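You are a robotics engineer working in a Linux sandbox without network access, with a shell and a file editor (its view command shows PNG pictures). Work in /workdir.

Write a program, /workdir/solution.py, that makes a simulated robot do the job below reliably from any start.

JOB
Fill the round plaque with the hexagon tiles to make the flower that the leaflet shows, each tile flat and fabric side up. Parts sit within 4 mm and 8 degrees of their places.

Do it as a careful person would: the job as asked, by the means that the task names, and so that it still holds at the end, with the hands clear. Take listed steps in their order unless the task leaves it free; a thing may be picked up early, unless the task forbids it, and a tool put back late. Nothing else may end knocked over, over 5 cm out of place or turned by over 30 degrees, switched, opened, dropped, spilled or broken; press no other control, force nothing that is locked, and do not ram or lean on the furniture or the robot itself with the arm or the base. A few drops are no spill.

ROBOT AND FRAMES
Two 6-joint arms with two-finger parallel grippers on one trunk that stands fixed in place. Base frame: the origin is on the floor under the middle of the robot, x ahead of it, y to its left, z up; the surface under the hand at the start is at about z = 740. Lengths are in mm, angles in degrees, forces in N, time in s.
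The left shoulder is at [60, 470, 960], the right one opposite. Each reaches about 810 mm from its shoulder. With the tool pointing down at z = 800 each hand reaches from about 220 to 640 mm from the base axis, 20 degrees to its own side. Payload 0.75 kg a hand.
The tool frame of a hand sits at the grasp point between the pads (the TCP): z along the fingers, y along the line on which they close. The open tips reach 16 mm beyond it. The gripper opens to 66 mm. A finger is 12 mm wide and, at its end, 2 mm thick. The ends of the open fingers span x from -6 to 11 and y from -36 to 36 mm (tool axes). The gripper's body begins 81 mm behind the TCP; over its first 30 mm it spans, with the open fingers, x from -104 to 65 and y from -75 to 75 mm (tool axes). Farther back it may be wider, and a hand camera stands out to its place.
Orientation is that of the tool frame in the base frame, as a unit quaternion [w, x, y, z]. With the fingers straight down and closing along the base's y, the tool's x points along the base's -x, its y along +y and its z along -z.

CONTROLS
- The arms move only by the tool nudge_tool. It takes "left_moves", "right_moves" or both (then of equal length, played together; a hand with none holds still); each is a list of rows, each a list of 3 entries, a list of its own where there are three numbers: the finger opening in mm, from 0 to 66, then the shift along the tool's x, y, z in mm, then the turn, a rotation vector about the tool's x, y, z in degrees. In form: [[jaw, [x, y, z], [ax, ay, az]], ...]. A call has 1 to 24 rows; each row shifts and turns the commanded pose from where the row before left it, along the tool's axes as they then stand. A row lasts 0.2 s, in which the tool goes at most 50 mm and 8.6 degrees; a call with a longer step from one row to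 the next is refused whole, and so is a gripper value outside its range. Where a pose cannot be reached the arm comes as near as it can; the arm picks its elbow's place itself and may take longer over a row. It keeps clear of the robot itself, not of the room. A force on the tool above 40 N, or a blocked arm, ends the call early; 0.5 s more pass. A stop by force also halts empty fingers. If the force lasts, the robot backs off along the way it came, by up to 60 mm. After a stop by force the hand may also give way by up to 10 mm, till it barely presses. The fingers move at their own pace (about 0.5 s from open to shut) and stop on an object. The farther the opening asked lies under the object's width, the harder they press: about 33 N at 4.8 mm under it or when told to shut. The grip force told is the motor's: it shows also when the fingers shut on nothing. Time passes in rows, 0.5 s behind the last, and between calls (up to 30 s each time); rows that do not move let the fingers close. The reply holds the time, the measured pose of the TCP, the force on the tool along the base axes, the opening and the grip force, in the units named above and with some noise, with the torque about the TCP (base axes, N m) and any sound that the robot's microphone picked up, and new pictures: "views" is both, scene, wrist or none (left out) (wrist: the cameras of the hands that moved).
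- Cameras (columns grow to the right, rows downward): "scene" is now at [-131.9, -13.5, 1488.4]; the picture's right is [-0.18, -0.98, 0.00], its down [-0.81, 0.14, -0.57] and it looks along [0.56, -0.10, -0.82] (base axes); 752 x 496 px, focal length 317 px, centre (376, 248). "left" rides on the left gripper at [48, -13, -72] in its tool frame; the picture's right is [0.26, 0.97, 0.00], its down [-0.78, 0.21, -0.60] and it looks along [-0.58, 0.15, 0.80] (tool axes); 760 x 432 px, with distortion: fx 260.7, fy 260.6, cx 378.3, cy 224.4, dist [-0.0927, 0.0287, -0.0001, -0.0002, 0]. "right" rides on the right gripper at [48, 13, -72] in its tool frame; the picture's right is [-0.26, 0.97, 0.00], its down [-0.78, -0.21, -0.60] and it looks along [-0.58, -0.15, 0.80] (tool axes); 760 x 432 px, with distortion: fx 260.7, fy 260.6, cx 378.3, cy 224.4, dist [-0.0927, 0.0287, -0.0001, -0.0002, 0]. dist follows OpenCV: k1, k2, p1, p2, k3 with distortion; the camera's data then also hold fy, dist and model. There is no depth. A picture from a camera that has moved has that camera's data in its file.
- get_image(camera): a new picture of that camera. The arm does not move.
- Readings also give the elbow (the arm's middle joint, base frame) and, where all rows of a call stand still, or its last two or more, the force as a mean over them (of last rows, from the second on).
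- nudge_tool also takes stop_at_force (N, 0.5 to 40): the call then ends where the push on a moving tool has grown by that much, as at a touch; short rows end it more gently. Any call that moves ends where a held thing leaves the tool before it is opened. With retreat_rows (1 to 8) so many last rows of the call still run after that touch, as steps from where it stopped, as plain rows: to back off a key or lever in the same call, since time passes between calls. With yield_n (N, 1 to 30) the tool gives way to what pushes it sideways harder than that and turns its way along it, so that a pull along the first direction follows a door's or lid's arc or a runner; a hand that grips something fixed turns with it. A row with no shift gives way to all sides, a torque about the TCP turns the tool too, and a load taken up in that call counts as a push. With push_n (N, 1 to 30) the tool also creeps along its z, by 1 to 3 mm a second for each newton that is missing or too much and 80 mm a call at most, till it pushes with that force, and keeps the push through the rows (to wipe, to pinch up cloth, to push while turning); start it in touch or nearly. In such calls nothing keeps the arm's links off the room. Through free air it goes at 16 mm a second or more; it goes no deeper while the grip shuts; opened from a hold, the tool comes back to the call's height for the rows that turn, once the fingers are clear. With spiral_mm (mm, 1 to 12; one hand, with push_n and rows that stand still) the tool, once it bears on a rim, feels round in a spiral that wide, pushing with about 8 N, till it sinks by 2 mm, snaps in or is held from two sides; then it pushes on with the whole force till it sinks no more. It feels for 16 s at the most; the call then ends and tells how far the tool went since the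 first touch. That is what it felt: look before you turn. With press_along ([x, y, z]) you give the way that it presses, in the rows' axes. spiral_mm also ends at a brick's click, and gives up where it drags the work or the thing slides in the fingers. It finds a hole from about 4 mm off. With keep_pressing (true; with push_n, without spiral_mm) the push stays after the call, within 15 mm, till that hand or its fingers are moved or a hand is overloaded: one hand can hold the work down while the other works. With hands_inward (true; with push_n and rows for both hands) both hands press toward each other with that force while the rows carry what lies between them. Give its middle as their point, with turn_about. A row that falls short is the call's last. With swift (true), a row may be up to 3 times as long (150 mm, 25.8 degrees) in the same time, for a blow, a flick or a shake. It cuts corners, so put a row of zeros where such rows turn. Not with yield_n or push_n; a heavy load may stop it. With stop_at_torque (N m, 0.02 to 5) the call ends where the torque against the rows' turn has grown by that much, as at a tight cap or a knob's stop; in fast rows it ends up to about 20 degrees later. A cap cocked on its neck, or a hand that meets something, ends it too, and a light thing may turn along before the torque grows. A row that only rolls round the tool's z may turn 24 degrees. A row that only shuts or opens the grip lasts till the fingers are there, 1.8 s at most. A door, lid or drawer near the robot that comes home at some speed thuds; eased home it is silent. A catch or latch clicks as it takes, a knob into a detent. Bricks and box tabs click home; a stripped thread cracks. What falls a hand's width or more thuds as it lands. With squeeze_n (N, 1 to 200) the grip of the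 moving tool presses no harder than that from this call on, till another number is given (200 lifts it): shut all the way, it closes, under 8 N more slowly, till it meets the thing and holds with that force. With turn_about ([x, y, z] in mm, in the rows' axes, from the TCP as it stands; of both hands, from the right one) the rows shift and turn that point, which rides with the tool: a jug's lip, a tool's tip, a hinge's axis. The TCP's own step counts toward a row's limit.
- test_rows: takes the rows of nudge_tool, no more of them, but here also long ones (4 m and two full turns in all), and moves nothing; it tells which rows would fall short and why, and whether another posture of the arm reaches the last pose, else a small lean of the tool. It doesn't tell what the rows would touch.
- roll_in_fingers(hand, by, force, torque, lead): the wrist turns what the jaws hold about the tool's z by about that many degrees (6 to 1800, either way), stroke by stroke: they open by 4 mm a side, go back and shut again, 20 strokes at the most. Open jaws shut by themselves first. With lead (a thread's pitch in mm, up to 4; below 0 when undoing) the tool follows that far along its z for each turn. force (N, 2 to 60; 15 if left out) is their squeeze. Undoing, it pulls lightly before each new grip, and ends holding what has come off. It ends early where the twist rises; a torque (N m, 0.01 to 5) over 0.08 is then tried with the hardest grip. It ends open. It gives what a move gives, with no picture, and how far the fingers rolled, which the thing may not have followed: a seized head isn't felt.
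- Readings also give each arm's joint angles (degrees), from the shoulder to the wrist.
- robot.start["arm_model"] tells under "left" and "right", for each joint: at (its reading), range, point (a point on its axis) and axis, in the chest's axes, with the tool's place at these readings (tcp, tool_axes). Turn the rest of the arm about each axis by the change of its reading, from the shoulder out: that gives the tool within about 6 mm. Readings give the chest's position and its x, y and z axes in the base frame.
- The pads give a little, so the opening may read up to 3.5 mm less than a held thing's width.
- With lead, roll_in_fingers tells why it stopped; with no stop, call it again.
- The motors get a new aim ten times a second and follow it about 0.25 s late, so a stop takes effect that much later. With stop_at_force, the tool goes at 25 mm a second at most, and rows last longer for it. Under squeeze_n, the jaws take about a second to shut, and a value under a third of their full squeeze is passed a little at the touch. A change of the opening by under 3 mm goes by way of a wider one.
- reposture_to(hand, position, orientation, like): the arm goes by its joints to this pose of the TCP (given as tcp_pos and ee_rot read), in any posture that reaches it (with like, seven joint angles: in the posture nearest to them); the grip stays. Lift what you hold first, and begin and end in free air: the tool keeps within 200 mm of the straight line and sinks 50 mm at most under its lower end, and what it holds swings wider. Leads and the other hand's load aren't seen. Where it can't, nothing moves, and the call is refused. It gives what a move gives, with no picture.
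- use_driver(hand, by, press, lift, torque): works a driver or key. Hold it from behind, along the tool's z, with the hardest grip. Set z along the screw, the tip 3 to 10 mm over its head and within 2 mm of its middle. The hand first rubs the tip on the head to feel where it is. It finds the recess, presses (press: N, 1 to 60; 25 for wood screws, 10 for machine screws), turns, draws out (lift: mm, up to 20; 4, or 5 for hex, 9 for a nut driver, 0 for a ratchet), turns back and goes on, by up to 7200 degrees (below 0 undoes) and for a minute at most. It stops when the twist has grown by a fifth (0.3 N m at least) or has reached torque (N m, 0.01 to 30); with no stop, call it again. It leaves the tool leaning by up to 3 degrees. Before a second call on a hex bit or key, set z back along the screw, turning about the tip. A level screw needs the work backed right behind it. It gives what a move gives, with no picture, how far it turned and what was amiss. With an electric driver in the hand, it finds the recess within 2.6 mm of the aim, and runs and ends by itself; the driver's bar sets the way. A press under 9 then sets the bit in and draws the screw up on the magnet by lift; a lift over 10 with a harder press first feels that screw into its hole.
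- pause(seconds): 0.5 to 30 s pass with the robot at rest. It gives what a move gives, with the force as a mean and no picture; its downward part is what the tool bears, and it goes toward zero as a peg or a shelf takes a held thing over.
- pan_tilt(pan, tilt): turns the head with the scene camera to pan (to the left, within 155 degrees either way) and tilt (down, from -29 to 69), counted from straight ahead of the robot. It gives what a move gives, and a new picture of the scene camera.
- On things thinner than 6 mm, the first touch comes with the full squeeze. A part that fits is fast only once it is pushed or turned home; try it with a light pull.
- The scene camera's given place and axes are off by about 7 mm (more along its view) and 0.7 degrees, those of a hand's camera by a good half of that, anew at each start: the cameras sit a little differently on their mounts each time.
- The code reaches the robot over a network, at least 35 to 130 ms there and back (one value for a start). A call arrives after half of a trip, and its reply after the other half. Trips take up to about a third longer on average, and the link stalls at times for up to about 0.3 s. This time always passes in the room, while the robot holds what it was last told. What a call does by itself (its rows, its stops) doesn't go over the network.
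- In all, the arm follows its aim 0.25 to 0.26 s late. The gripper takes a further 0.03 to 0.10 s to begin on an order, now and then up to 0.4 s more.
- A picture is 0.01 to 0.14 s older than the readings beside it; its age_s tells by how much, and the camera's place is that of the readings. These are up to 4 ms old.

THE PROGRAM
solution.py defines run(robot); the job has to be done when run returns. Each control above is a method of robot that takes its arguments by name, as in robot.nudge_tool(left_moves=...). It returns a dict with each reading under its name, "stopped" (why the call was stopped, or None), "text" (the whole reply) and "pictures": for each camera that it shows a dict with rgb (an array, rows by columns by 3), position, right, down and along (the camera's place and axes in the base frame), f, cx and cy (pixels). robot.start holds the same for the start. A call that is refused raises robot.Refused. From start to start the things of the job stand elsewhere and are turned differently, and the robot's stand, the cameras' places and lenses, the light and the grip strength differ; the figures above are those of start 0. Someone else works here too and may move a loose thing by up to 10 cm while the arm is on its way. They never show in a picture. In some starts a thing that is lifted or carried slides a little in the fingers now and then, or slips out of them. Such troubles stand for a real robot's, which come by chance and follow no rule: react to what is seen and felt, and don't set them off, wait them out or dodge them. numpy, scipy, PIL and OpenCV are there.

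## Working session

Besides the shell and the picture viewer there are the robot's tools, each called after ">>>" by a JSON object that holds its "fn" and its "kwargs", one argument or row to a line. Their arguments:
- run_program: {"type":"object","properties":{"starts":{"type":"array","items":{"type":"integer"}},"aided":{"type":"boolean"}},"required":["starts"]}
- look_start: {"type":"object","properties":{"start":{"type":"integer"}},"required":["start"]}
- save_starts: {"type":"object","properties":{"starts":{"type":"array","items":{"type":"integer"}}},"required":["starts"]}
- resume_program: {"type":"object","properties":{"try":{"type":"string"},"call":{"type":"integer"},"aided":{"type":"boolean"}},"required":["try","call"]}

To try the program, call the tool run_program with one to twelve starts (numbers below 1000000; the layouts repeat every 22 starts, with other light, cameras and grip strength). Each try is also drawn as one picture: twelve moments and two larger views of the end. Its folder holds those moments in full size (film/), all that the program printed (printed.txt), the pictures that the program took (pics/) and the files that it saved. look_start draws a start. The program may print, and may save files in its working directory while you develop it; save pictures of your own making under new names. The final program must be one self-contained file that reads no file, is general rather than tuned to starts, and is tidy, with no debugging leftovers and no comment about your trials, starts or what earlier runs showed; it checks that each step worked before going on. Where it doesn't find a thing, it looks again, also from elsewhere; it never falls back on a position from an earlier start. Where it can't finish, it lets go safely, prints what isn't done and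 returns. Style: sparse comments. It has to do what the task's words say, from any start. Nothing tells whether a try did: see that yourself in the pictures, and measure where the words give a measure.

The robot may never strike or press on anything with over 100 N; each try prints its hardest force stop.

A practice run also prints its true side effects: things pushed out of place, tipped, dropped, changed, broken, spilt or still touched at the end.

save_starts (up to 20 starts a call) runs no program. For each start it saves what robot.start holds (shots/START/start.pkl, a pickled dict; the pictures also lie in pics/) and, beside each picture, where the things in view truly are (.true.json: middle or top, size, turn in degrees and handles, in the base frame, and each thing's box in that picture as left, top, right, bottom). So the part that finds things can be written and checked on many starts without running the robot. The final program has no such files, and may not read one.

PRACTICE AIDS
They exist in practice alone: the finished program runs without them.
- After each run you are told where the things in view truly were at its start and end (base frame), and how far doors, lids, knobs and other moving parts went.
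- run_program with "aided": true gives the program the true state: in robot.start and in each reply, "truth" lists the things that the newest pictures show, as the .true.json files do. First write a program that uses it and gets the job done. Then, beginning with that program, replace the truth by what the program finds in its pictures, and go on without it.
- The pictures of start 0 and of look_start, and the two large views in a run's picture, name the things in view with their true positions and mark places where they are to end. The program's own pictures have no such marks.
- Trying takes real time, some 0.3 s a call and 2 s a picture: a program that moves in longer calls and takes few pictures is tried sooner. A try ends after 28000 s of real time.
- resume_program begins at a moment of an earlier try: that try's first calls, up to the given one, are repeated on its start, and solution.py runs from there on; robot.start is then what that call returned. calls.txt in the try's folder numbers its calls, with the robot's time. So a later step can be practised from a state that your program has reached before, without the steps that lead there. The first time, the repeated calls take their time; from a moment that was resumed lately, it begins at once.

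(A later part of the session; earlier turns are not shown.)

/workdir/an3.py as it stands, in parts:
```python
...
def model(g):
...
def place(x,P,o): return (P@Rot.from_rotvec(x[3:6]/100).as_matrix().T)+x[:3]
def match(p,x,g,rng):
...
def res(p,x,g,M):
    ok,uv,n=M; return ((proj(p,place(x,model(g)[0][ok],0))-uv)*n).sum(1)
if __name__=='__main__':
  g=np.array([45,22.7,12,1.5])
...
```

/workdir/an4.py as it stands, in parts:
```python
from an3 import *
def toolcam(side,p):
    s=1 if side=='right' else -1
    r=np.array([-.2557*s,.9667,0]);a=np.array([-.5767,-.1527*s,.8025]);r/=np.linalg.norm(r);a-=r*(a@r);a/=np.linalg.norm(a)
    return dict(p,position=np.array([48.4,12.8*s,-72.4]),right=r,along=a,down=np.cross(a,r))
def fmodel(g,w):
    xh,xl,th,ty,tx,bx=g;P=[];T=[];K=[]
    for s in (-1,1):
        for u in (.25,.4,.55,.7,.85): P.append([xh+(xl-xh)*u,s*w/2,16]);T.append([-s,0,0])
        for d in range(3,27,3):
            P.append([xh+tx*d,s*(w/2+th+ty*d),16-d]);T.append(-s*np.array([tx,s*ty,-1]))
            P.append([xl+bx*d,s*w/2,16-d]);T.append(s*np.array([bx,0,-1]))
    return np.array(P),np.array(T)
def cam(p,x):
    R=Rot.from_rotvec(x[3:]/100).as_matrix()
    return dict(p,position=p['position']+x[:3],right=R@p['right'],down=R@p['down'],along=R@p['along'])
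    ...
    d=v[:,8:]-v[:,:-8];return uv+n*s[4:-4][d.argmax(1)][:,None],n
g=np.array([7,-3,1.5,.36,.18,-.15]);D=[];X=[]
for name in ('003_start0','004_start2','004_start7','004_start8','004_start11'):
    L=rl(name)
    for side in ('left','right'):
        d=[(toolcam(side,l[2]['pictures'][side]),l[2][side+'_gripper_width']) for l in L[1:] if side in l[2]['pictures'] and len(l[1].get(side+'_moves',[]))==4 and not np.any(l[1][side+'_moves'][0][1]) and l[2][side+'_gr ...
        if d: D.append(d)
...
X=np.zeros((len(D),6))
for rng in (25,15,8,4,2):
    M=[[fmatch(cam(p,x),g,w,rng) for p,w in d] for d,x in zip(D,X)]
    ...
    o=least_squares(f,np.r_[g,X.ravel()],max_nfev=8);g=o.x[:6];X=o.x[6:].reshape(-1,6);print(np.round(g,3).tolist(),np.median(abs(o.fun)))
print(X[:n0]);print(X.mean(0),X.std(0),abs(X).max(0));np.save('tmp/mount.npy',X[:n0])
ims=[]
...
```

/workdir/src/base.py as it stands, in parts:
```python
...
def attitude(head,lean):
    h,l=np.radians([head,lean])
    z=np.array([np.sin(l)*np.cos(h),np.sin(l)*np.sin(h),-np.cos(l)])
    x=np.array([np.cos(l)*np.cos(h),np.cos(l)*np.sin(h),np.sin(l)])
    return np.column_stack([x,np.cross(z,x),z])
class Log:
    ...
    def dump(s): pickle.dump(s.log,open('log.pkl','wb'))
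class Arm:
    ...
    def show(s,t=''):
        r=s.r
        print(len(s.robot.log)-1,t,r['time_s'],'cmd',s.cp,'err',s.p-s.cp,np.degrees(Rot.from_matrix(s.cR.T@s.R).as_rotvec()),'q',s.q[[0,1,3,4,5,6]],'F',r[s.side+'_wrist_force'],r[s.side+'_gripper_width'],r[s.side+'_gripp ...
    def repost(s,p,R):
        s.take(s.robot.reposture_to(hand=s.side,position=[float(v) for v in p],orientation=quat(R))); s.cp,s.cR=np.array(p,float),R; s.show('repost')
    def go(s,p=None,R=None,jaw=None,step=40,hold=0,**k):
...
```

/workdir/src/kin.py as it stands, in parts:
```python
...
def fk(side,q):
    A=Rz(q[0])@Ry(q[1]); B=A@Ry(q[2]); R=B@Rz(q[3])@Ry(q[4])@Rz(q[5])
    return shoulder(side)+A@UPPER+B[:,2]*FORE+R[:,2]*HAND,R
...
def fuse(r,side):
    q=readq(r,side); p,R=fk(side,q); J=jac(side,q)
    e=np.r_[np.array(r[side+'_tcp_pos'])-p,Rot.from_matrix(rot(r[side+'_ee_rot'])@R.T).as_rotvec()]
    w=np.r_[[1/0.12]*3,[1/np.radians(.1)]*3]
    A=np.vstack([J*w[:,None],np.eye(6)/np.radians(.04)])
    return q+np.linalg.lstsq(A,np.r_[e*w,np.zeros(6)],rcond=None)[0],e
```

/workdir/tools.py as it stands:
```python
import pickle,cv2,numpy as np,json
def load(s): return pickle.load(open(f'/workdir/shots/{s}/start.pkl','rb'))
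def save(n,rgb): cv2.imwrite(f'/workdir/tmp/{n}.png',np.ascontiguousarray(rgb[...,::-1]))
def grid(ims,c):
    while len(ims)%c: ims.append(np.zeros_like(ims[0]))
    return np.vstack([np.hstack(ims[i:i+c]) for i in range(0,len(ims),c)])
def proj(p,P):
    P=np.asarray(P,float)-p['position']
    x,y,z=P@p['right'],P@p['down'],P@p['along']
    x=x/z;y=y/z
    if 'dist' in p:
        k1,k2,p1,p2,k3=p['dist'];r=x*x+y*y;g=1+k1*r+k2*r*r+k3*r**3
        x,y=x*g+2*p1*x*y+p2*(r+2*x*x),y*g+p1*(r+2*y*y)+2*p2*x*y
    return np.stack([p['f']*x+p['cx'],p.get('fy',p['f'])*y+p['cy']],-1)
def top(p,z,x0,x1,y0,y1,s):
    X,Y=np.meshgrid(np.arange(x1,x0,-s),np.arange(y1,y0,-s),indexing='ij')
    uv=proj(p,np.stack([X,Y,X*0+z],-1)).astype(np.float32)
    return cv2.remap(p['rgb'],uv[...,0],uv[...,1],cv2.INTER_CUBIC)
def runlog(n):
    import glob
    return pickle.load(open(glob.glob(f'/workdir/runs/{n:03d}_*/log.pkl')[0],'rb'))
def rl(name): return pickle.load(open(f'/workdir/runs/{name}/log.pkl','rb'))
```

View /workdir/tmp/a.png

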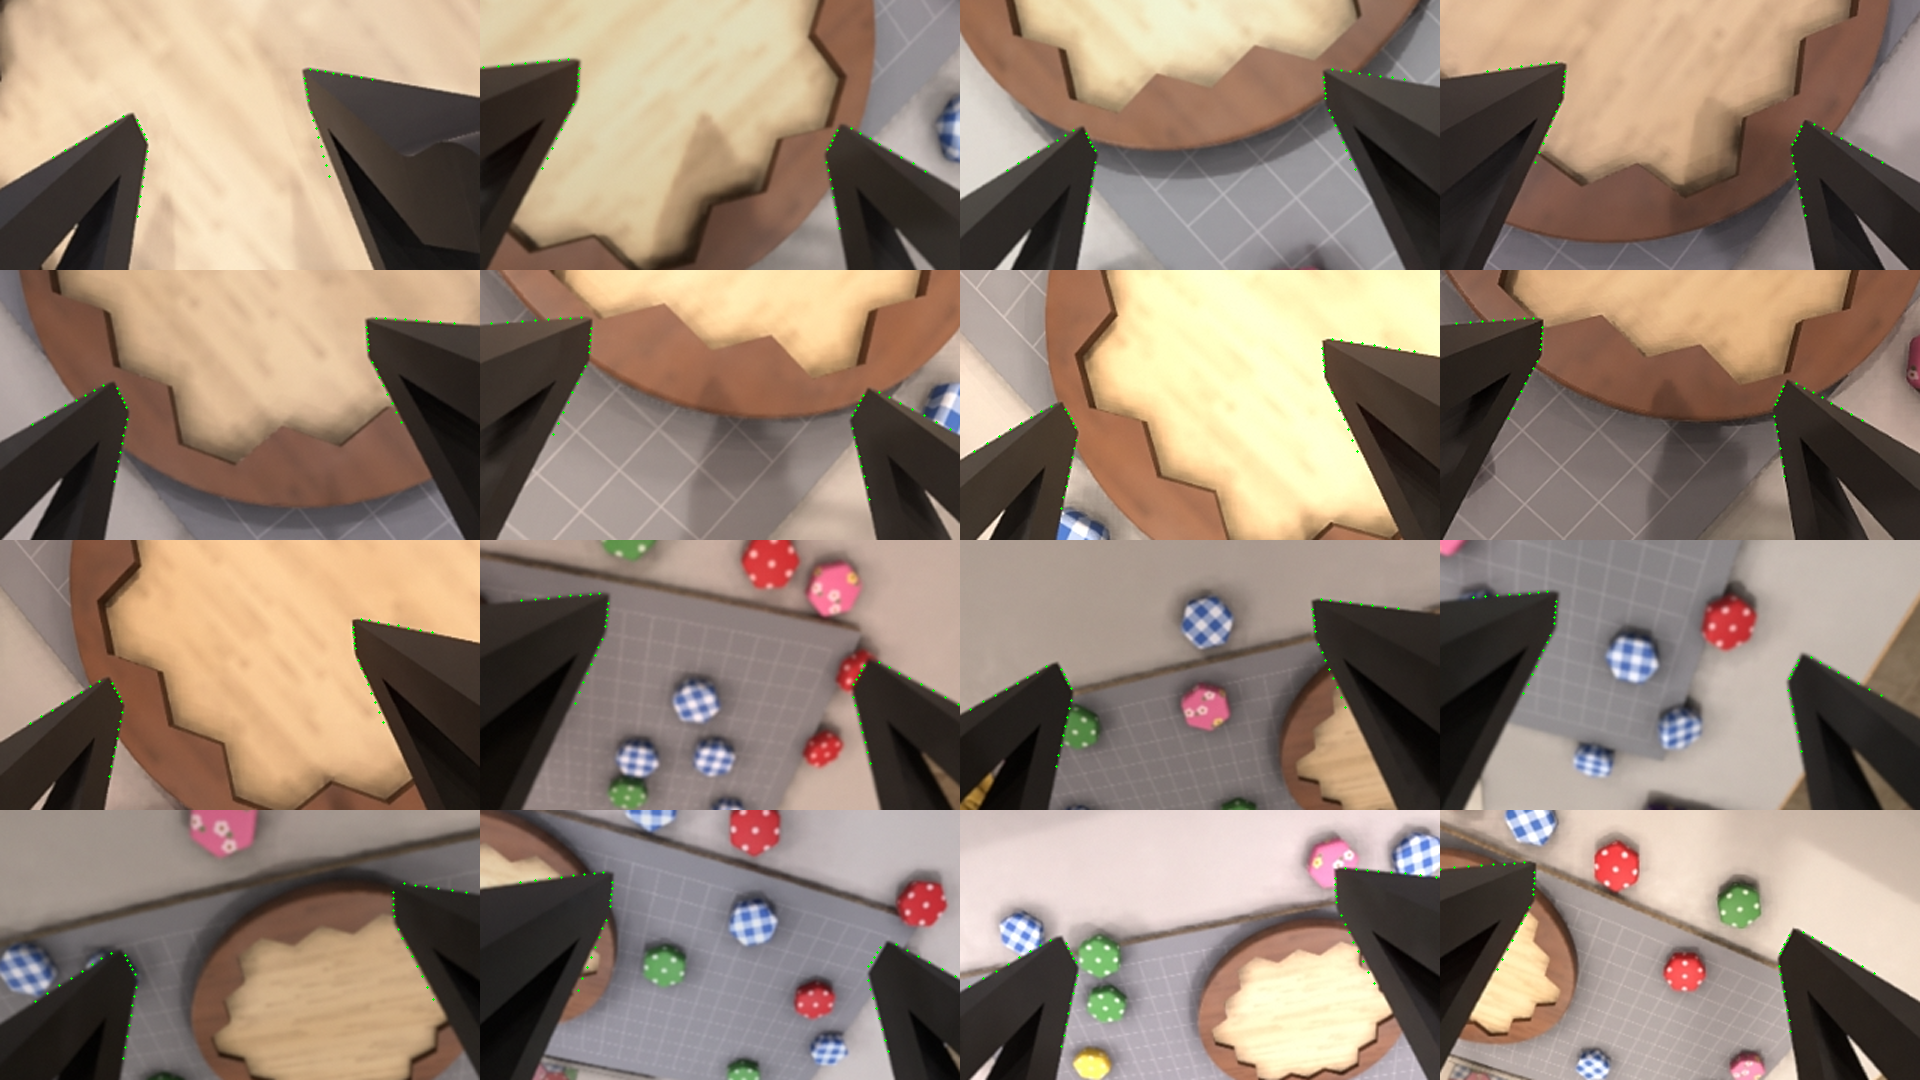

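```bash
cd /workdir; python3 - <<'E'
s=open('an4.py').read()
s=s.replace("xh,xl,th,ty,tx,bx=g;","xh,xl,th,ty,tx,bx,by,y0=g;w=w+2*y0;").replace("P.append([xl+bx*d,s*w/2,16-d]);T.append(s*np.array([bx,0,-1]))","P.append([xl+bx*d,s*(w/2+by*d),16-d]);T.append(s*np.array([bx,s*by,-1]))")
s=s.replace("g=np.array([7,-3,1.5,.36,.18,-.15])","g=np.array([9.8,-.3,1.,.4,.2,-.19,0.03,0])").replace("v[6:]","v[8:]").replace("v[:6]","v[:8]").replace("o.x[:6]","o.x[:8]").replace("o.x[6:]","o.x[8:]")
s=s.replace("def fmodel(g,w):","import functools\ndef fmodel(g,w): return fm(tuple(g),w)\n@functools.lru_cache(1000)\ndef fm(g,w):").replace("(25,15,8,4,2)","(25,15,8,4,3,2)")
s=s.replace("g=np.array([9.8","if __name__!='__main__': raise SystemExit\ng=np.array([9.8")
open('an4.py','w').write(s)
E
python3 an4.py
cat > an5.py <<'E'
from an3 import *
s=open('an4.py').read(); exec(s[s.index('def toolcam'):s.index("if __name__")])
MT=np.load('tmp/mount.npy'); g=np.array([45,22.36,7.9,1.5]); k=1
def campose(p,side,q,mount,d):
    t=cam(toolcam(side,p),mount); P,R=fk(side,q+np.radians(d))
    return dict(p,position=P+R@t['position'],right=R@t['right'],down=R@t['down'],along=R@t['along'])
for name,c in (('004_start2',(560,52)),('004_start7',(535,-3)),('004_start8',(542,-50)),('004_start11',(548,-46))):
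    L=rl(name); obs=[]
    for si,side in enumerate(('left','right')):
      mount=MT[k];k+=1
      for i,l in enumerate(L[1:]):
        p=l[2]['pictures'].get(side)
        if p is None or np.hypot(*(p['position'][:2]-c))>200 or l[2][side+'_gripper_width']<60: continue
        x=np.array([*c,775,0,0,0.])
        for rng in (30,25,15,8,4,2):
            M=match(p,x,g,rng); P=model(g)[0][M[0]]
            x=least_squares(lambda x:((proj(p,place(x,P,0))-M[1])*M[2]).sum(1),x,loss='cauchy',f_scale=rng/4).x
        r=res(p,x,g,M)
        if len(r)>100 and np.median(abs(r))<.4: obs.append((si,side,p,fuse(l[2],side)[0],mount,M,P))
    def f(v,split=False):
        x=np.r_[v[:2],775,0,0,v[2]]
        r=[((proj(campose(p,side,q,mount,v[3+6*si:9+6*si]),place(x,P,0))-M[1])*M[2]).sum(1) for si,side,p,q,mount,M,P in obs]
        return r if split else np.r_[np.concatenate(r)*.2,v[3:]/np.tile([1,1,1,3,3,3],2)*.5]
    o=least_squares(f,np.r_[c,np.zeros(13)])
    print(name,o.x[:3],o.x[3:9],o.x[9:],[(ob[1][0],np.median(abs(r)).round(2).item()) for ob,r in zip(obs,f(o.x,True))])
E
python3 an5.py
```

```text
[8.498, -0.126, 5.55, 0.285, 0.241, -0.339, 0.087, -0.092] 0.3646633434054869
[9.071, -0.502, 3.041, 0.381, 0.215, -0.332, 0.087, 0.016] 0.19619658413282592
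[9.208, -0.519, 2.36, 0.398, 0.212, -0.337, 0.088, 0.053] 0.1901541566304231
[9.296, -0.522, 2.022, 0.413, 0.207, -0.335, 0.087, 0.059] 0.2080954941822568
[9.311, -0.532, 1.965, 0.413, 0.208, -0.335, 0.088, 0.059] 0.21445834198521674
[9.32, -0.539, 1.913, 0.411, 0.208, -0.334, 0.087, 0.068] 0.21008493776533244
[[-0.2   3.26 -1.28 -0.41 -0.04  0.36]
 [ 0.53  2.39  0.6  -0.13  0.27 -0.15]
 [ 5.68 -0.53 -6.22  0.45  0.01 -0.33]
 [ 3.52 -2.22 -7.39 -0.41  0.04  0.69]
 [-0.3  -1.37 -4.28  0.12 -0.14 -0.09]
 [-4.36 -0.9   5.06  0.12 -0.14  0.06]
 [ 1.59  1.12  2.5   0.17 -0.01 -0.47]
 [ 1.61  3.81 -7.64 -0.2  -0.07 -0.12]
 [ 6.18  2.87 -3.14  0.2   0.09 -0.29]]
[ 0.   -0.13  0.46 -0.01  0.01  0.01] [3.11 2.69 4.6  0.2  0.12 0.3 ] [ 7.08  5.91 13.3   0.49  0.27  0.69]
004_start2 [542.53  48.71  -0.25] [ 2.27 -0.07 -0.12 -6.37  1.2  -0.62] [-1.33 -0.33  0.16  3.1   1.46 -0.88] [('l', 0.36), ('l', 0.4), ('l', 0.44), ('l', 0.29), ('l', 0.49), ('r', 0.36), ('r', 0.39), ('r', 0.34), ('r', 0.59), ('r', 0.32)]
004_start7 [542.29  -1.14  -0.45] [-2.18  0.21 -0.02  5.37 -1.19  0.46] [ 0.83  0.32 -0.45 -2.77  0.44  1.24] [('l', 0.21), ('l', 0.21), ('l', 0.17), ('l', 0.3), ('l', 0.35), ('r', 0.42), ('r', 0.29), ('r', 0.27), ('r', 0.41), ('r', 0.44)]
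004_start8 [547.83 -45.73   0.52] [ 1.77 -0.11  0.13 -3.14  0.8   1.3 ] [ 0.39  0.16 -0.41 -0.05 -1.82  4.65] [('l', 0.38), ('l', 0.32), ('l', 0.24), ('l', 0.28), ('l', 0.45), ('r', 0.4), ('r', 0.25), ('r', 0.31), ('r', 0.41), ('r', 0.26)]
004_start11 [544.86 -55.55  -1.44] [-0.57  0.13 -0.08  0.22 -1.99 -2.48] [-1.67 -0.41  0.67  2.25  0.51 -2.37] [('l', 0.24), ('l', 0.28), ('l', 0.23), ('l', 0.24), ('l', 0.26), ('r', 0.37), ('r', 0.38), ('r', 0.27), ('r', 0.38), ('r', 0.29)]
```

```bash
cd /workdir; cat > an6.py <<'E'
from tools import *
np.set_printoptions(precision=2,suppress=True,linewidth=200)
H=np.zeros((2,600,900,3));N=np.zeros((2,600,900))
for s in range(20):
    d=load(s);o=[]
    for k,c in enumerate(('scene','left','right')):
        im=top(d['pictures'][c],750,310,720,-450,450,2).astype(float).reshape(-1,3)
        im=im[im.max(1)>70]
        sat=1-im.min(1)/im.max(1); g=im[(sat<.3)&(im.max(1)<250)]
        w=np.median(g/g.mean(1)[:,None],0); o.append(np.r_[w,np.median(g.mean(1))])
        im=im/w; a=(im[:,0]-im[:,1])/im.max(1); b=(im[:,1]-im[:,2])/im.max(1)
        u=np.clip(400+a*450,0,899).astype(int);v=np.clip(380-b*450,0,599).astype(int)
        np.add.at(H[min(k,1)],(v,u),im);np.add.at(N[min(k,1)],(v,u),1)
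    if s<8: print(s,*o)
I=np.clip(H/np.maximum(N,1)[...,None]*np.clip(np.log1p(N)/3.5,0,1)[...,None],0,255).astype(np.uint8)
I[:,380%45::45,::3]=120;I[:,::3,400%45::45]=120;I[:,380]=200;I[:,:,400]=200
save('a',np.hstack(I))
E
python3 an6.py
```

```text
0 [  1.     0.96   1.04 172.67] [  1.     0.97   1.03 163.  ] [  1.02   0.97   1.01 161.67]
1 [  1.11   0.98   0.9  139.33] [  1.09   0.97   0.94 136.67] [  1.09   0.99   0.92 143.  ]
2 [  1.06   0.98   0.96 178.33] [  1.01   0.99   1.   167.  ] [  1.02   1.     0.98 171.67]
3 [  1.05   0.99   0.97 160.33] [  1.02   0.99   0.99 137.33] [  1.05   0.99   0.96 119.  ]
4 [  1.02   0.97   1.01 162.33] [  0.99   0.97   1.03 152.33] [  1.05   0.97   0.97 185.  ]
5 [  1.1    0.97   0.93 160.  ] [  1.06   0.99   0.96 170.67] [  1.06   0.99   0.96 166.33]
6 [  1.03   0.96   1.   164.  ] [  1.01   0.97   1.02 150.67] [  1.     0.97   1.03 157.33]
7 [  1.     0.98   1.03 143.67] [  1.03   0.96   1.01 147.33] [  1.02   0.97   1.01 133.67]
```

View /workdir/tmp/a.png

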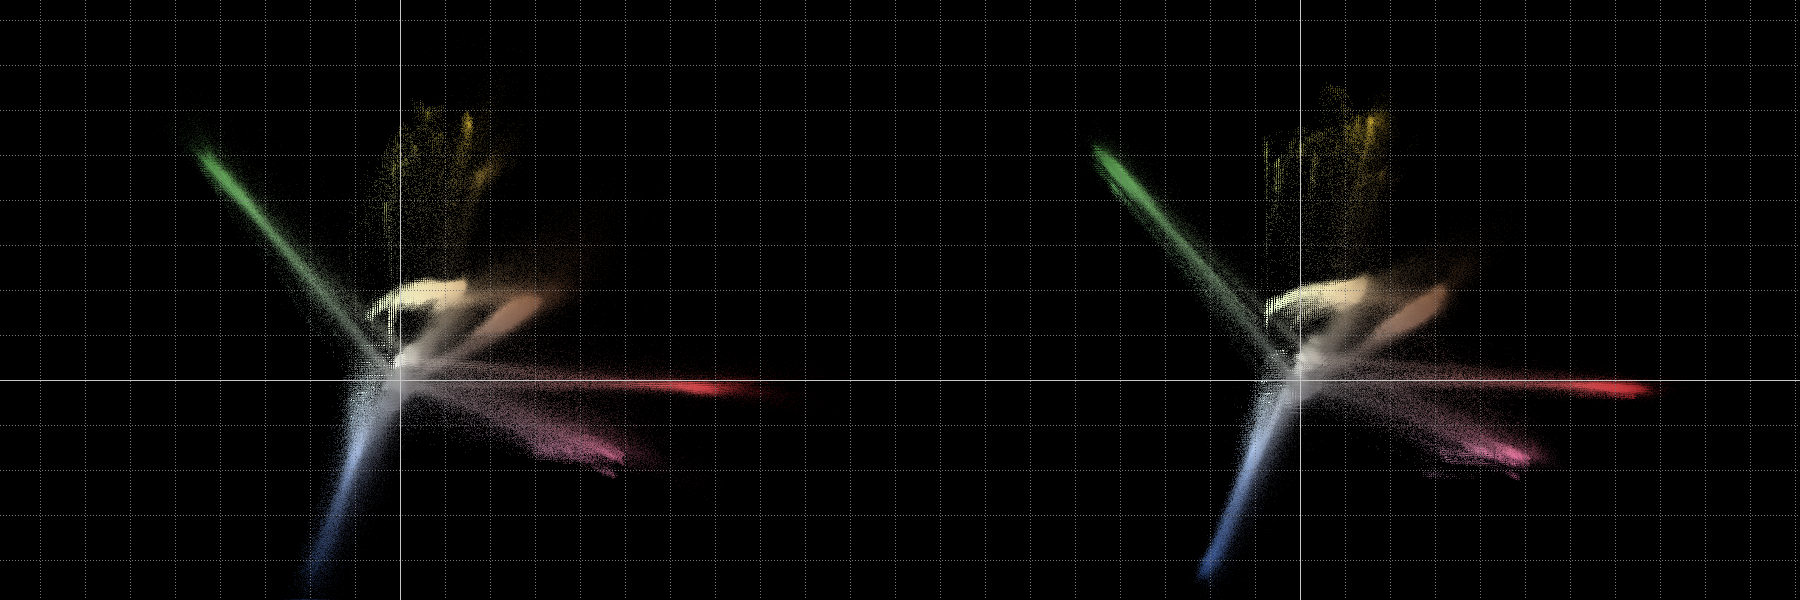

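```bash
cd /workdir; sed -i "s/        print(len(s.robot.log)-1,t,r\['time_s'\]/        print(file=open('dbg.txt','a'),*(len(s.robot.log)-1,t,r['time_s']/; s/r\[s.side+'_gripper_force'\],r\['stopped'\])/r[s.side+'_gripper_force'],r['stopped']))/" src/base.py
cat > src/ex3.py <<'E'
def run(robot):
    robot=Log(robot)
    try: main(robot)
    finally: robot.dump()
def main(robot):
    L,a=Arm(robot,'left'),Arm(robot,'right')
    L.go([300,600,1050]); a.go([380,-350,1000]); a.repost([400,-220,1000],attitude(60,35)); a.go([500,-80,860],hold=3)
    robot.tag='tiny1'
    for i in range(25): a.go(a.cp+[0,0,.01*(-1)**i],hold=0)
    robot.tag='tinyhold'
    for i in range(25): a.go(a.cp+[0,0,.01*(-1)**i],hold=3)
    robot.tag='half'
    for i in range(25): a.go(a.cp+[0,0,.5*(-1)**i],hold=3)
    robot.tag='five'
    for i in range(24): a.go(a.cp+[0,0,5*(-1)**i],step=1,hold=3)
    robot.tag='saf'
    for i in range(24): a.go(a.cp+[0,0,.5*(-1)**i],hold=3,stop_at_force=30)
    robot.tag='rep'
    try:
        for i in range(24): a.repost(a.cp+[0,0,.5*(-1)**i],a.cR)
        robot.tag='rep20'
        for i in range(24): a.repost(a.cp+np.array([10,20,20])*(-1)**i,a.cR)
    except robot.Refused as e: print(e)
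    robot.tag='go20'
    for i in range(24): a.go(a.cp+np.array([10,20,20])*(-1)**i,step=8,hold=2)
    robot.tag=''
    c=[542,-50]
    a.go([c[0]-50,c[1]-12,860],attitude(60,35),jaw=2,hold=2,views='both')
    a.go([c[0]-70,c[1]-12,792],step=15,hold=2,views='both')
    for i in range(7):
        a.go(a.cp+[-10,0,5 if i<2 else 0],step=3,hold=2,views='wrist')
    a.go(a.cp+[15,0,0]);a.go(a.cp+[0,0,100],views='both')
    print([t for t in a.r['truth'] if t['name']!='hexagon tile'])
E
cat src/base.py src/kin.py src/ex3.py > solution.py
```

```text
(no output)
```

>>> {"fn": "run_program", "kwargs": {
  "starts": [0],
  "aided": true
}}

```text
start 0: the program ran to its end; ended at 286 s after 210 calls; force stops 0; side effects: none; picture: runs/005_start0/film.png
truly, at the start (base frame, mm): hexagon tile middle [531.0, 323.0, 760.0], turned -34.0 degrees; hexagon tile middle [725.0, -437.0, 760.0], turned -144.0 degrees; hexagon tile middle [699.0, 327.0, 760.0], turned -169.0 degrees; hexagon tile middle [762.0, -327.0, 749.0], turned -54.0 degrees; hexagon tile middle [705.0, -229.0, 760.0], turned 77.0 degrees; hexagon tile middle [480.0, -430.0, 760.0], turned 83.0 degrees; hexagon tile middle [689.0, 220.0, 760.0], turned 25.0 degrees; hexagon tile middle [448.0, 309.0, 760.0], turned -41.0 degrees; hexagon tile middle [604.0, 326.0, 760.0], turned 178.0 degrees; hexagon tile middle [372.0, -240.0, 749.0], turned -149.0 degrees; hexagon tile middle [613.0, -325.0, 760.0], turned -50.0 degrees; hexagon tile middle [351.0, 141.0, 749.0], turned 62.0 degrees; hexagon tile middle [357.0, 49.0, 749.0], turned 137.0 degrees; hexagon tile middle [364.0, 338.0, 749.0], turned 65.0 degrees; hexagon tile middle [357.0, 224.0, 749.0], turned -142.0 degrees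; hexagon tile middle [654.0, -497.0, 755.0], turned 2.0 degrees
truly, at the end (base frame, mm): hexagon tile middle [531.0, 323.0, 760.0], turned -34.0 degrees; hexagon tile middle [725.0, -437.0, 760.0], turned -144.0 degrees; hexagon tile middle [699.0, 327.0, 760.0], turned -169.0 degrees; hexagon tile middle [762.0, -327.0, 749.0], turned -54.0 degrees; hexagon tile middle [705.0, -229.0, 760.0], turned 77.0 degrees; hexagon tile middle [480.0, -430.0, 760.0], turned 83.0 degrees; hexagon tile middle [689.0, 220.0, 760.0], turned 25.0 degrees; hexagon tile middle [448.0, 309.0, 760.0], turned -41.0 degrees; hexagon tile middle [604.0, 326.0, 760.0], turned 178.0 degrees; hexagon tile middle [372.0, -240.0, 749.0], turned -149.0 degrees; hexagon tile middle [613.0, -325.0, 760.0], turned -50.0 degrees; hexagon tile middle [351.0, 141.0, 749.0], turned 62.0 degrees; hexagon tile middle [357.0, 49.0, 749.0], turned 137.0 degrees; hexagon tile middle [364.0, 338.0, 749.0], turned 65.0 degrees; hexagon tile middle [357.0, 224.0, 749.0], turned -142.0 degrees; hexagon tile middle [533.0, 141.0, 760.0], turned -65.0 degrees
[]
```

```bash
cd /workdir; tail -11 runs/005*/dbg.txt | cut -c1-220; cat > an7.py <<'E'
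from tools import *
exec(open('src/base.py').read()); exec(open('src/kin.py').read())
L=rl('005_start0'); side='right'
for tag in ('tiny1','tinyhold','half','five','saf','rep','rep20','go20'):
    R=[l[2] for l in L if l[3]==tag][2:]
    if not R: continue
    A=np.array([np.r_[np.degrees(fuse(r,side)[0]),r[side+'_tcp_pos'],r[side+'_wrist_force']] for r in R])
    A[::2]-=A[::2].mean(0);A[1::2]-=A[1::2].mean(0)
    print(tag,(R[-1]['time_s']-R[0]['time_s'])/len(R),A.std(0))
    if tag in ('half','rep20'): print(A[:10])
E
python3 an7.py
```

```text
200  269.1 cmd [492. -62. 860.] err [ -6.7  -3.3 -17.8] [ 0.68 -1.95  0.4 ] q [ 39.7  36.8  84.2  23.7  29.9 142.2] F [-2.1, -1.4, -0.8] 1.5 0.1 None
201  271.1 cmd [472. -62. 792.] err [-2.2 -1.2 -4.7] [ 0.25 -0.84  0.19] q [ 41.1  41.   89.4  33.1  19.9 132.8] F [0.3, 0.9, 2.7] 1.5 0.1 None
202  272.9 cmd [462. -62. 797.] err [ 3.1 -3.3 -9.8] [-0.16 -0.71  0.76] q [ 41.4  40.3  91.   33.6  18.7 133. ] F [5.4, 3.5, 1.3] 1.2 0.1 None
203  274.7 cmd [452. -62. 802.] err [  3.8  -6.5 -13. ] [-0.1  -1.18  1.  ] q [ 42.   38.8  93.4  33.4  18.  133.7] F [7.5, 4.4, -1.7] 1.1 0.1 None
204  276.5 cmd [442. -62. 802.] err [  8.8  -8.5 -11. ] [-0.57 -0.88  1.06] q [ 42.4  37.8  95.1  33.7  16.7 133.8] F [9.8, 6.1, -1.2] 1.0 0.0 None
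205  278.3 cmd [432. -62. 802.] err [12.2 -9.4 -8.3] [-1.06 -0.53  1.55] q [ 43.   36.6  97.2  34.6  15.2 133.7] F [9.3, 4.3, -0.4] 1.0 0.1 None
206  280.1 cmd [422. -62. 802.] err [ 8.5 -6.7 -7.4] [-0.71 -0.57  0.96] q [ 44.3  35.4  99.1  34.9  14.3 133.8] F [5.6, 1.6, 3.8] 1.0 0.0 None
207  281.9 cmd [412. -62. 802.] err [ 7.3 -5.6 -7.5] [-0.71 -0.67  1.12] q [ 45.4  34.5 101.   35.7  13.1 133.9] F [5.5, 1.8, 2.7] 0.8 0.0 None
208  283.6 cmd [402. -62. 802.] err [ -3.8  -2.7 -14.6] [ 0.49 -1.78  0.28] q [ 47.4  34.1 103.3  36.2  12.4 134.1] F [3.2, 2.6, -2.7] 1.4 0.0 None
209  284.4 cmd [417. -62. 802.] err [-4.5 -2.4 -7.7] [ 0.11 -1.01  0.47] q [ 46.1  34.3 101.3  35.5  13.6 134.2] F [-3.9, -2.5, 1.9] 1.4 0.1 None
210  285.6 cmd [417. -62. 902.] err [ -5.4  -3.2 -24. ] [ 0.57 -2.44  0.32] q [ 46.1  24.6  98.1  18.1  26.7 152.2] F [-0.4, 0.4, -2.9] 1.4 0.1 None
tiny1 0.7434782608695651 [0.02 0.07 0.1  0.05 0.04 0.   0.34 0.35 0.15 0.77 0.58 0.4 ]
tinyhold 1.3217391304347825 [0.   0.04 0.02 0.01 0.04 0.04 0.06 0.02 0.28 0.53 0.54 0.5 ]
half 1.3217391304347827 [0.07 0.03 0.07 0.06 0.05 0.14 0.2  0.7  0.18 1.17 0.91 0.42]
[[ 0.21  0.05 -0.18 -0.17 -0.05  0.38 -0.51  1.99  0.53  0.89  1.34  0.88]
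 [ 0.14  0.06 -0.16 -0.17 -0.03  0.24 -0.21  1.3   0.35  0.85 -0.52  0.02]
 [ 0.1   0.03 -0.09 -0.07 -0.05  0.18 -0.21  0.99  0.23  1.49  1.34 -0.62]
 [ 0.11  0.04 -0.08 -0.07 -0.05  0.24 -0.31  1.    0.15  1.15  0.28  0.32]
 [ 0.09  0.04 -0.06 -0.07 -0.04  0.19 -0.31  0.79  0.03 -0.11  0.84  0.08]
 [-0.    0.02 -0.02  0.03 -0.06 -0.06  0.29  0.2   0.15  2.25  1.38  0.42]
 [-0.02  0.02 -0.01  0.04 -0.06 -0.1   0.29 -0.01  0.03  1.09  0.84 -0.42]
 [-0.    0.01  0.01  0.03 -0.05 -0.06  0.09  0.   -0.05  0.95  1.38 -0.28]
 [-0.02  0.02  0.02  0.04 -0.04 -0.1   0.09 -0.21 -0.17  0.99  0.74  0.48]
 [-0.01 -0.01  0.05  0.02 -0.04 -0.06 -0.01 -0.2  -0.15  0.25  0.38  0.42]]
five 2.0818181818181825 [0.02 0.06 0.03 0.08 0.07 0.11 0.3  0.2  0.69 1.02 0.81 0.48]
saf 1.3181818181818181 [0.01 0.01 0.05 0.04 0.05 0.06 0.08 0.11 0.29 0.66 0.56 0.51]
rep 0.7454545454545444 [0.   0.03 0.04 0.   0.01 0.   0.05 0.09 0.05 0.5  0.63 0.5 ]
rep20 0.8909090909090907 [0.03 0.04 0.07 0.04 0.04 0.07 0.22 0.28 0.21 0.42 0.54 0.48]
[[ 0.02  0.01 -0.04 -0.07 -0.    0.07  0.17  0.22  0.05  0.79  0.57  0.3 ]
 [-0.01 -0.01  0.03  0.02  0.   -0.06 -0.03 -0.15 -0.04 -0.16  0.4   0.2 ]
 [-0.01 -0.06  0.06  0.02  0.01 -0.03 -0.13 -0.18  0.25 -0.31 -0.03 -0.1 ]
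 [ 0.01  0.01 -0.05  0.02  0.02 -0.06  0.07  0.25  0.16 -0.16  0.4  -0.7 ]
 [ 0.02  0.02 -0.13 -0.08  0.1   0.16  0.17  0.42  0.35 -0.31 -0.13  0.7 ]
 [-0.   -0.01  0.01  0.02 -0.01  0.04  0.07  0.05  0.06  0.14  0.4  -0.8 ]
 [-0.03  0.08 -0.09  0.01  0.03 -0.04  0.27 -0.08 -0.35  0.29 -0.53 -0.5 ]
 [ 0.04  0.02 -0.05 -0.08  0.01  0.14 -0.03  0.35 -0.04 -0.06  0.6   0.7 ]
 [-0.04  0.06 -0.03  0.01  0.01 -0.04  0.27 -0.28 -0.45 -0.31 -0.03 -0.5 ]
 [ 0.01 -0.04  0.07  0.03  0.02 -0.05 -0.43 -0.15  0.06 -0.26 -0.2   0.4 ]]
go20 1.699999999999999 [0.08 0.07 0.12 0.1  0.08 0.15 0.56 0.58 0.46 0.38 0.53 0.65]
```

```bash
cd /workdir; sed -n '52,72p;128,136p;152,158p' runs/005*/dbg.txt | cut -c1-200 | awk '{$1=$1};1' | cut -d' ' -f1-3,8-; python3 -c "
from tools import *
L=rl('005_start0')
save('a',grid([L[i][2]['pictures']['right']['rgb'] for i in [201,205,208,210]]+[cv2.resize(L[i][2]['pictures']['scene']['rgb'][130:274,230:483],(760,432)) for i in (200,210)],2))"
```

```text
52 61.2 cmd [ -4.4 0.9 -11.92] [ 0.41 -1.34 0.09] q [ 37.6 35.9 85. 25.9 30. 138.4] F [-0.4, -0.8, 0.2] 66.0 0.0 None
53 62.6 cmd [ -4.4 0.9 -11.91] [ 0.41 -1.34 0.09] q [ 37.6 35.9 85. 25.9 30. 138.4] F [0.1, 0.1, 0.6] 66.0 0.1 None
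54 64.0 cmd [ -4.4 0.9 -12.02] [ 0.41 -1.34 0.09] q [ 37.6 35.9 85. 25.9 30. 138.4] F [-0.4, -1.4, -0.4] 66.0 0.0 None
55 65.3 cmd [ -4.4 1. -12.42] [ 0.41 -1.34 0.09] q [ 37.6 35.9 85. 25.9 30. 138.4] F [-2.5, -1.9, -0.9] 66.0 0.0 None
56 66.7 cmd [ -4.4 0.9 -11.92] [ 0.41 -1.34 0.09] q [ 37.6 35.9 85. 25.9 30.1 138.4] F [0.9, 0.2, 0.3] 66.0 0.1 None
57 68.1 cmd [ -4.1 0.3 -12.62] [ 0.41 -1.34 0.09] q [ 37.5 35.9 85. 26. 30.1 138.2] F [1.6, 1.9, 0.5] 66.0 0.0 None
58 69.5 cmd [ -3.7 -0.5 -12.32] [ 0.41 -1.34 0.09] q [ 37.4 35.9 85. 26. 30.1 138. ] F [1.7, 0.3, -0.2] 66.0 0.0 None
59 70.9 cmd [ -3.8 -0.7 -12.92] [ 0.41 -1.34 0.09] q [ 37.4 35.9 85.1 26.1 30.1 138. ] F [2.2, 1.9, -1.0] 66.0 0.1 None
60 72.2 cmd [ -3.8 -0.8 -12.52] [ 0.38 -1.32 0.19] q [ 37.4 35.9 85.1 26.1 30.1 138. ] F [2.0, 1.1, 0.1] 66.0 0.1 None
61 73.6 cmd [ -3.9 -0.9 -13.12] [ 0.38 -1.32 0.19] q [ 37.4 35.9 85.1 26.1 30.1 138. ] F [0.6, 1.4, -0.3] 66.0 0.1 None
62 75.0 cmd [ -3.2 -1.6 -12.52] [ 0.41 -1.34 0.09] q [ 37.3 35.9 85.2 26.2 30.1 137.7] F [3.1, 2.2, 0.2] 66.0 0.0 None
63 76.4 cmd [ -3.3 -1.7 -13.12] [ 0.41 -1.34 0.09] q [ 37.3 35.9 85.2 26.2 30.1 137.7] F [1.8, 1.4, -0.8] 66.0 0.1 None
64 77.8 cmd [ -3.4 -1.8 -12.72] [ 0.41 -1.34 0.09] q [ 37.3 35.9 85.2 26.2 30.1 137.7] F [1.8, 2.2, -0.5] 66.0 0.2 None
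65 79.1 cmd [ -3.5 -1.9 -13.32] [ 0.47 -1.43 0.11] q [ 37.3 35.9 85.2 26.2 30.1 137.7] F [1.7, 1.3, 0.1] 66.0 0.0 None
66 80.5 cmd [ -3.5 -2. -12.82] [ 0.47 -1.43 0.11] q [ 37.3 35.8 85.2 26.2 30.1 137.7] F [1.1, 1.2, 0.2] 66.0 0.1 None
67 81.9 cmd [ -3.5 -2.1 -13.32] [ 0.56 -1.38 0.14] q [ 37.3 35.8 85.3 26.2 30.1 137.7] F [0.2, 0.0, 0.0] 66.0 0.0 None
68 83.3 cmd [ -3.5 -2.1 -12.82] [ 0.56 -1.38 0.14] q [ 37.3 35.8 85.2 26.2 30.1 137.7] F [-0.5, 0.0, -0.2] 66.0 0.0 None
69 84.7 cmd [ -3.5 -2.1 -13.22] [ 0.56 -1.38 0.14] q [ 37.3 35.8 85.2 26.2 30.2 137.7] F [-1.8, -0.1, 0.1] 66.0 0.0 None
70 86.1 cmd [ -3.5 -2.1 -12.72] [ 0.56 -1.38 0.14] q [ 37.3 35.8 85.2 26.2 30.2 137.7] F [-0.3, -0.6, -0.1] 66.0 0.0 None
71 87.4 cmd [ -3.4 -2.1 -13.12] [ 0.56 -1.38 0.14] q [ 37.3 35.8 85.2 26.2 30.2 137.7] F [0.1, -0.2, -1.2] 66.0 0.1 None
72 88.8 cmd [ -3.4 -2.1 -12.62] [ 0.56 -1.38 0.14] q [ 37.3 35.8 85.2 26.2 30.2 137.7] F [-0.9, 0.2, -0.2] 66.0 0.1 None
128 repost 184.8 err [ -3.4 -2.8 -12.12] [ 0.47 -1.43 0.11] q [ 37.2 35.6 85.3 26.1 30.3 137.9] F [-1.0, -1.0, 1.0] 66.0 0.0 None
129 repost 185.6 err [ -3.4 -2.8 -11.62] [ 0.47 -1.43 0.11] q [ 37.2 35.6 85.3 26.1 30.3 137.9] F [0.0, -0.4, 0.5] 66.0 0.1 None
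130 repost 186.3 err [ -3.4 -2.8 -12.12] [ 0.47 -1.43 0.11] q [ 37.2 35.6 85.3 26.1 30.3 137.9] F [-0.4, 0.6, 1.1] 66.0 0.1 None
131 repost 187.1 err [ -3.4 -2.7 -11.62] [ 0.47 -1.43 0.11] q [ 37.2 35.6 85.3 26.1 30.3 137.9] F [-0.5, -1.4, -0.4] 66.0 0.0 None
132 repost 187.9 err [ -3.4 -2.7 -12.12] [ 0.47 -1.43 0.11] q [ 37.2 35.6 85.3 26.1 30.3 137.9] F [-0.4, -1.5, 0.1] 66.0 0.0 None
133 repost 188.7 err [ -3.4 -2.7 -11.62] [ 0.47 -1.43 0.11] q [ 37.2 35.6 85.3 26.1 30.3 137.9] F [-0.6, -0.4, 0.3] 66.0 0.0 None
134 repost 189.5 err [ -3.4 -2.7 -12.12] [ 0.47 -1.43 0.11] q [ 37.2 35.6 85.3 26.1 30.3 137.9] F [-0.1, -0.1, 1.0] 66.0 0.0 None
135 repost 190.2 err [ -3.4 -2.7 -11.62] [ 0.47 -1.43 0.11] q [ 37.2 35.6 85.3 26.1 30.3 137.9] F [-1.4, -0.4, 0.2] 66.0 0.1 None
136 repost 191.0 err [ -3.4 -2.7 -12.12] [ 0.47 -1.43 0.11] q [ 37.2 35.6 85.3 26.1 30.3 137.9] F [0.0, -0.2, 0.4] 66.0 0.0 None
152 repost 203.6 err [ -3.6 -3.7 -10.22] [ 0.34 -1.06 0.28] q [ 38.3 36.9 78.4 21.8 34.8 143.7] F [-5.7, -3.9, -0.1] 66.0 0.1 None
153 repost 204.6 err [ -4.9 -2.5 -22.72] [ 0.81 -2.43 0.4 ] q [ 37.3 36.9 84.9 25.9 30.5 138.1] F [6.5, 5.0, -2.2] 66.0 0.1 None
154 repost 205.5 err [ -3.3 -3.3 -10.02] [ 0.34 -1.06 0.28] q [ 38.3 36.9 78.3 21.7 34.8 143.8] F [-4.6, -3.7, 0.6] 66.0 0.1 None
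155 repost 206.4 err [ -4.5 -2.6 -22.22] [ 0.95 -2.36 0.28] q [ 37.3 36.9 84.8 25.9 30.6 138.1] F [5.7, 4.9, -2.2] 66.0 0.1 None
156 repost 207.4 err [-3.6 -3.7 -9.82] [ 0.34 -1.06 0.28] q [ 38.3 36.9 78.4 21.8 34.8 143.7] F [-5.7, -4.3, 0.2] 66.0 0.1 None
157 repost 208.3 err [ -4.4 -2.2 -22.02] [ 0.95 -2.36 0.28] q [ 37.3 36.9 84.7 25.9 30.6 138.1] F [5.7, 4.9, -3.1] 66.0 0.1 None
158 repost 209.2 err [-3.3 -3.1 -9.72] [ 0.34 -1.06 0.28] q [ 38.3 36.9 78.2 21.7 34.9 143.9] F [-5.7, -4.4, 1.0] 66.0 0.0 None
```

View /workdir/tmp/a.png

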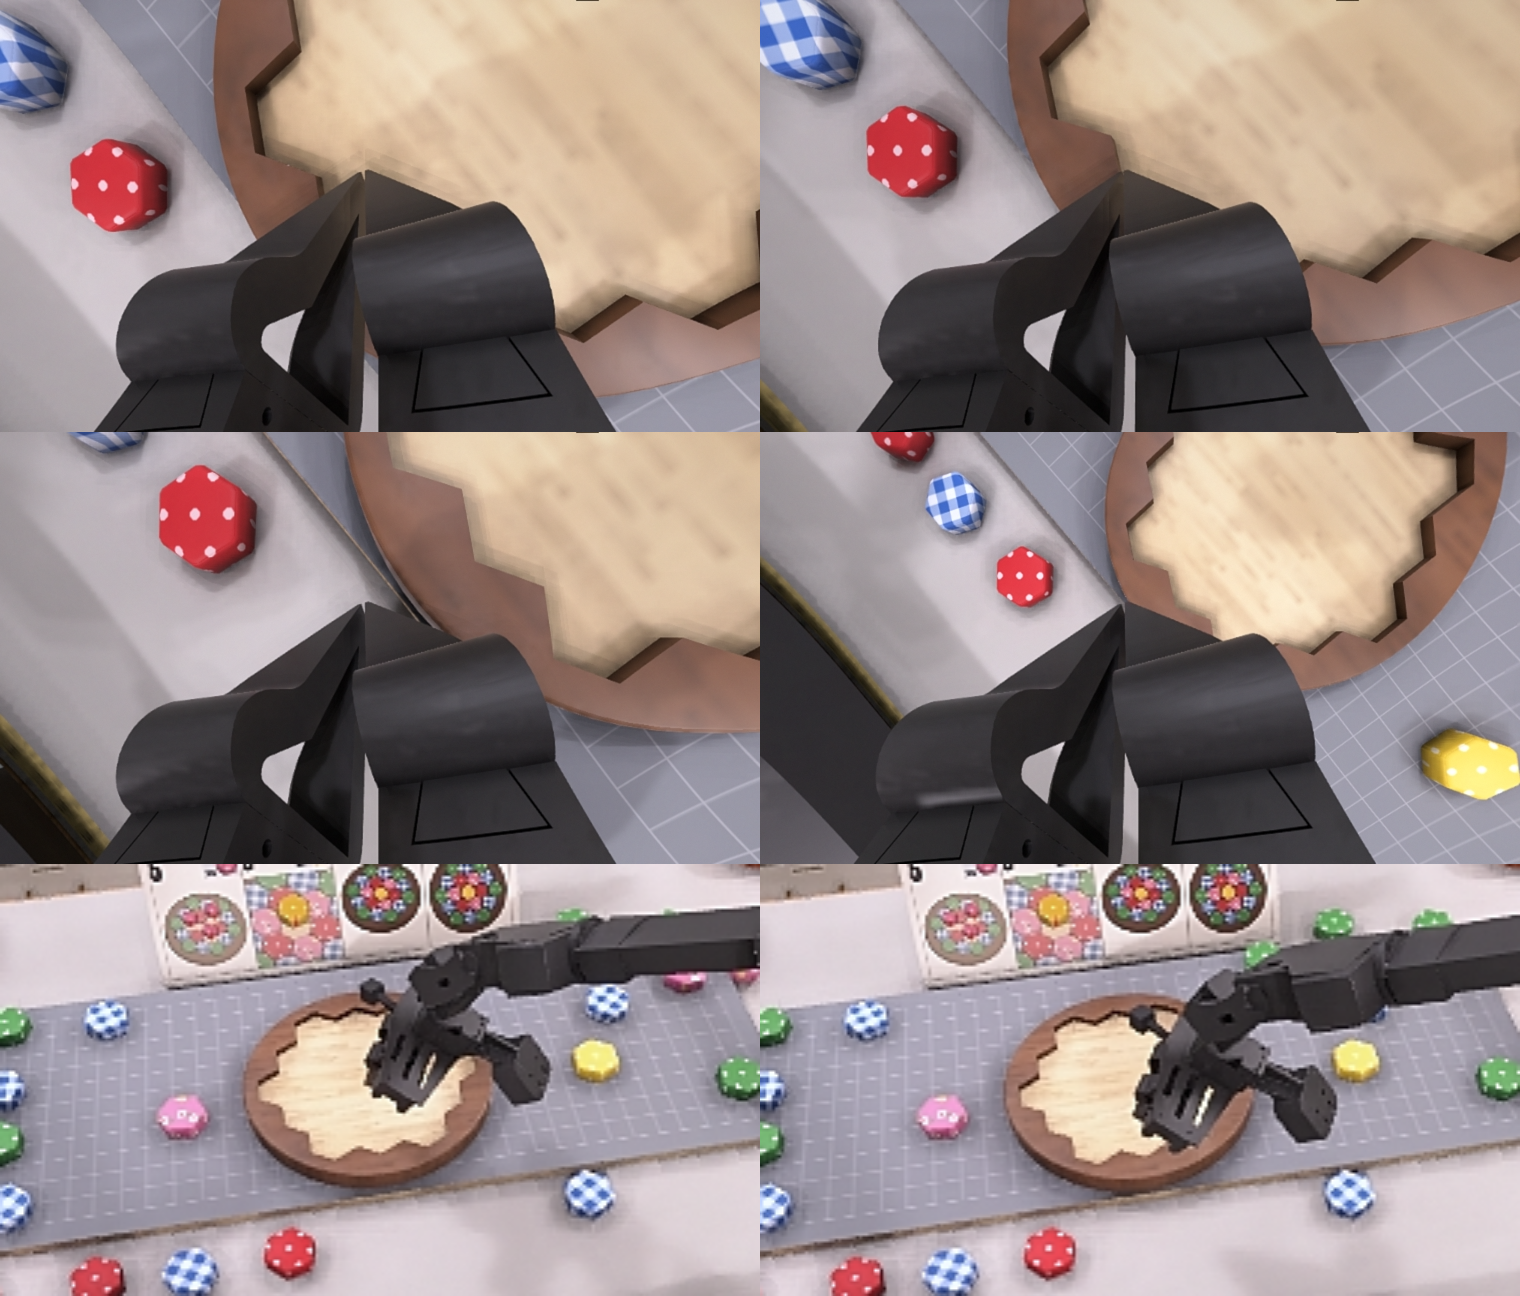

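```bash
cd /workdir; cat > src/ex4.py <<'E'
def run(robot):
    robot=Log(robot)
    try: main(robot)
    finally: robot.dump()
def main(robot):
    L,a=Arm(robot,'left'),Arm(robot,'right')
    L.go([300,600,1050]); a.go([380,-350,1000]); a.repost([400,-220,1000],attitude(55,35)); a.go([445,-198,860],jaw=20,hold=3,views='both')
    a.go([445,-198,788],step=15,hold=3,views='both')
    for i in range(13):
        a.go(a.cp+[2.87,4.1,0],step=3,hold=2,views='wrist')
        if a.r['right_wrist_force'][1]<-22: break
    a.go([445,-198,805],step=10);a.go(a.cp+[0,0,55],views='both')
E
cat src/base.py src/kin.py src/ex4.py > solution.py
```

```text
(no output)
```

>>> {"fn": "run_program", "kwargs": {
  "starts": [0],
  "aided": true
}}

```text
start 0: the program ran to its end; ended at 33 s after 20 calls; force stops 0; side effects: none; picture: runs/006_start0/film.png
truly, at the start (base frame, mm): hexagon tile middle [531.0, 323.0, 760.0], turned -34.0 degrees; hexagon tile middle [725.0, -437.0, 760.0], turned -144.0 degrees; hexagon tile middle [699.0, 327.0, 760.0], turned -169.0 degrees; hexagon tile middle [762.0, -327.0, 749.0], turned -54.0 degrees; hexagon tile middle [705.0, -229.0, 760.0], turned 77.0 degrees; hexagon tile middle [480.0, -430.0, 760.0], turned 83.0 degrees; hexagon tile middle [689.0, 220.0, 760.0], turned 25.0 degrees; hexagon tile middle [448.0, 309.0, 760.0], turned -41.0 degrees; hexagon tile middle [604.0, 326.0, 760.0], turned 178.0 degrees; hexagon tile middle [372.0, -240.0, 749.0], turned -149.0 degrees; hexagon tile middle [613.0, -325.0, 760.0], turned -50.0 degrees; hexagon tile middle [351.0, 141.0, 749.0], turned 62.0 degrees; hexagon tile middle [357.0, 49.0, 749.0], turned 137.0 degrees; hexagon tile middle [364.0,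 338.0, 749.0], turned 65.0 degrees; hexagon tile middle [357.0, 224.0, 749.0], turned -142.0 degrees; hexagon tile middle [654.0, -497.0, 755.0], turned 2.0 degrees
truly, at the end (base frame, mm): hexagon tile middle [531.0, 323.0, 760.0], turned -34.0 degrees; hexagon tile middle [725.0, -437.0, 760.0], turned -144.0 degrees; hexagon tile middle [699.0, 327.0, 760.0], turned -169.0 degrees; hexagon tile middle [762.0, -327.0, 749.0], turned -54.0 degrees; hexagon tile middle [705.0, -229.0, 760.0], turned 77.0 degrees; hexagon tile middle [480.0, -430.0, 760.0], turned 82.0 degrees; hexagon tile middle [689.0, 220.0, 760.0], turned 25.0 degrees; hexagon tile middle [448.0, 309.0, 760.0], turned -41.0 degrees; hexagon tile middle [604.0, 326.0, 760.0], turned 178.0 degrees; hexagon tile middle [372.0, -240.0, 749.0], turned -149.0 degrees; hexagon tile middle [613.0, -325.0, 760.0], turned -50.0 degrees; hexagon tile middle [351.0, 141.0, 749.0], turned 62.0 degrees; hexagon tile middle [357.0, 49.0, 749.0], turned 137.0 degrees; hexagon tile middle [364.0, 338.0, 749.0], turned 65.0 degrees; hexagon tile middle [357.0, 224.0, 749.0], turned -142.0 degrees; hexagon tile middle [533.0, 141.0, 760.0], turned -65.0 degrees
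```

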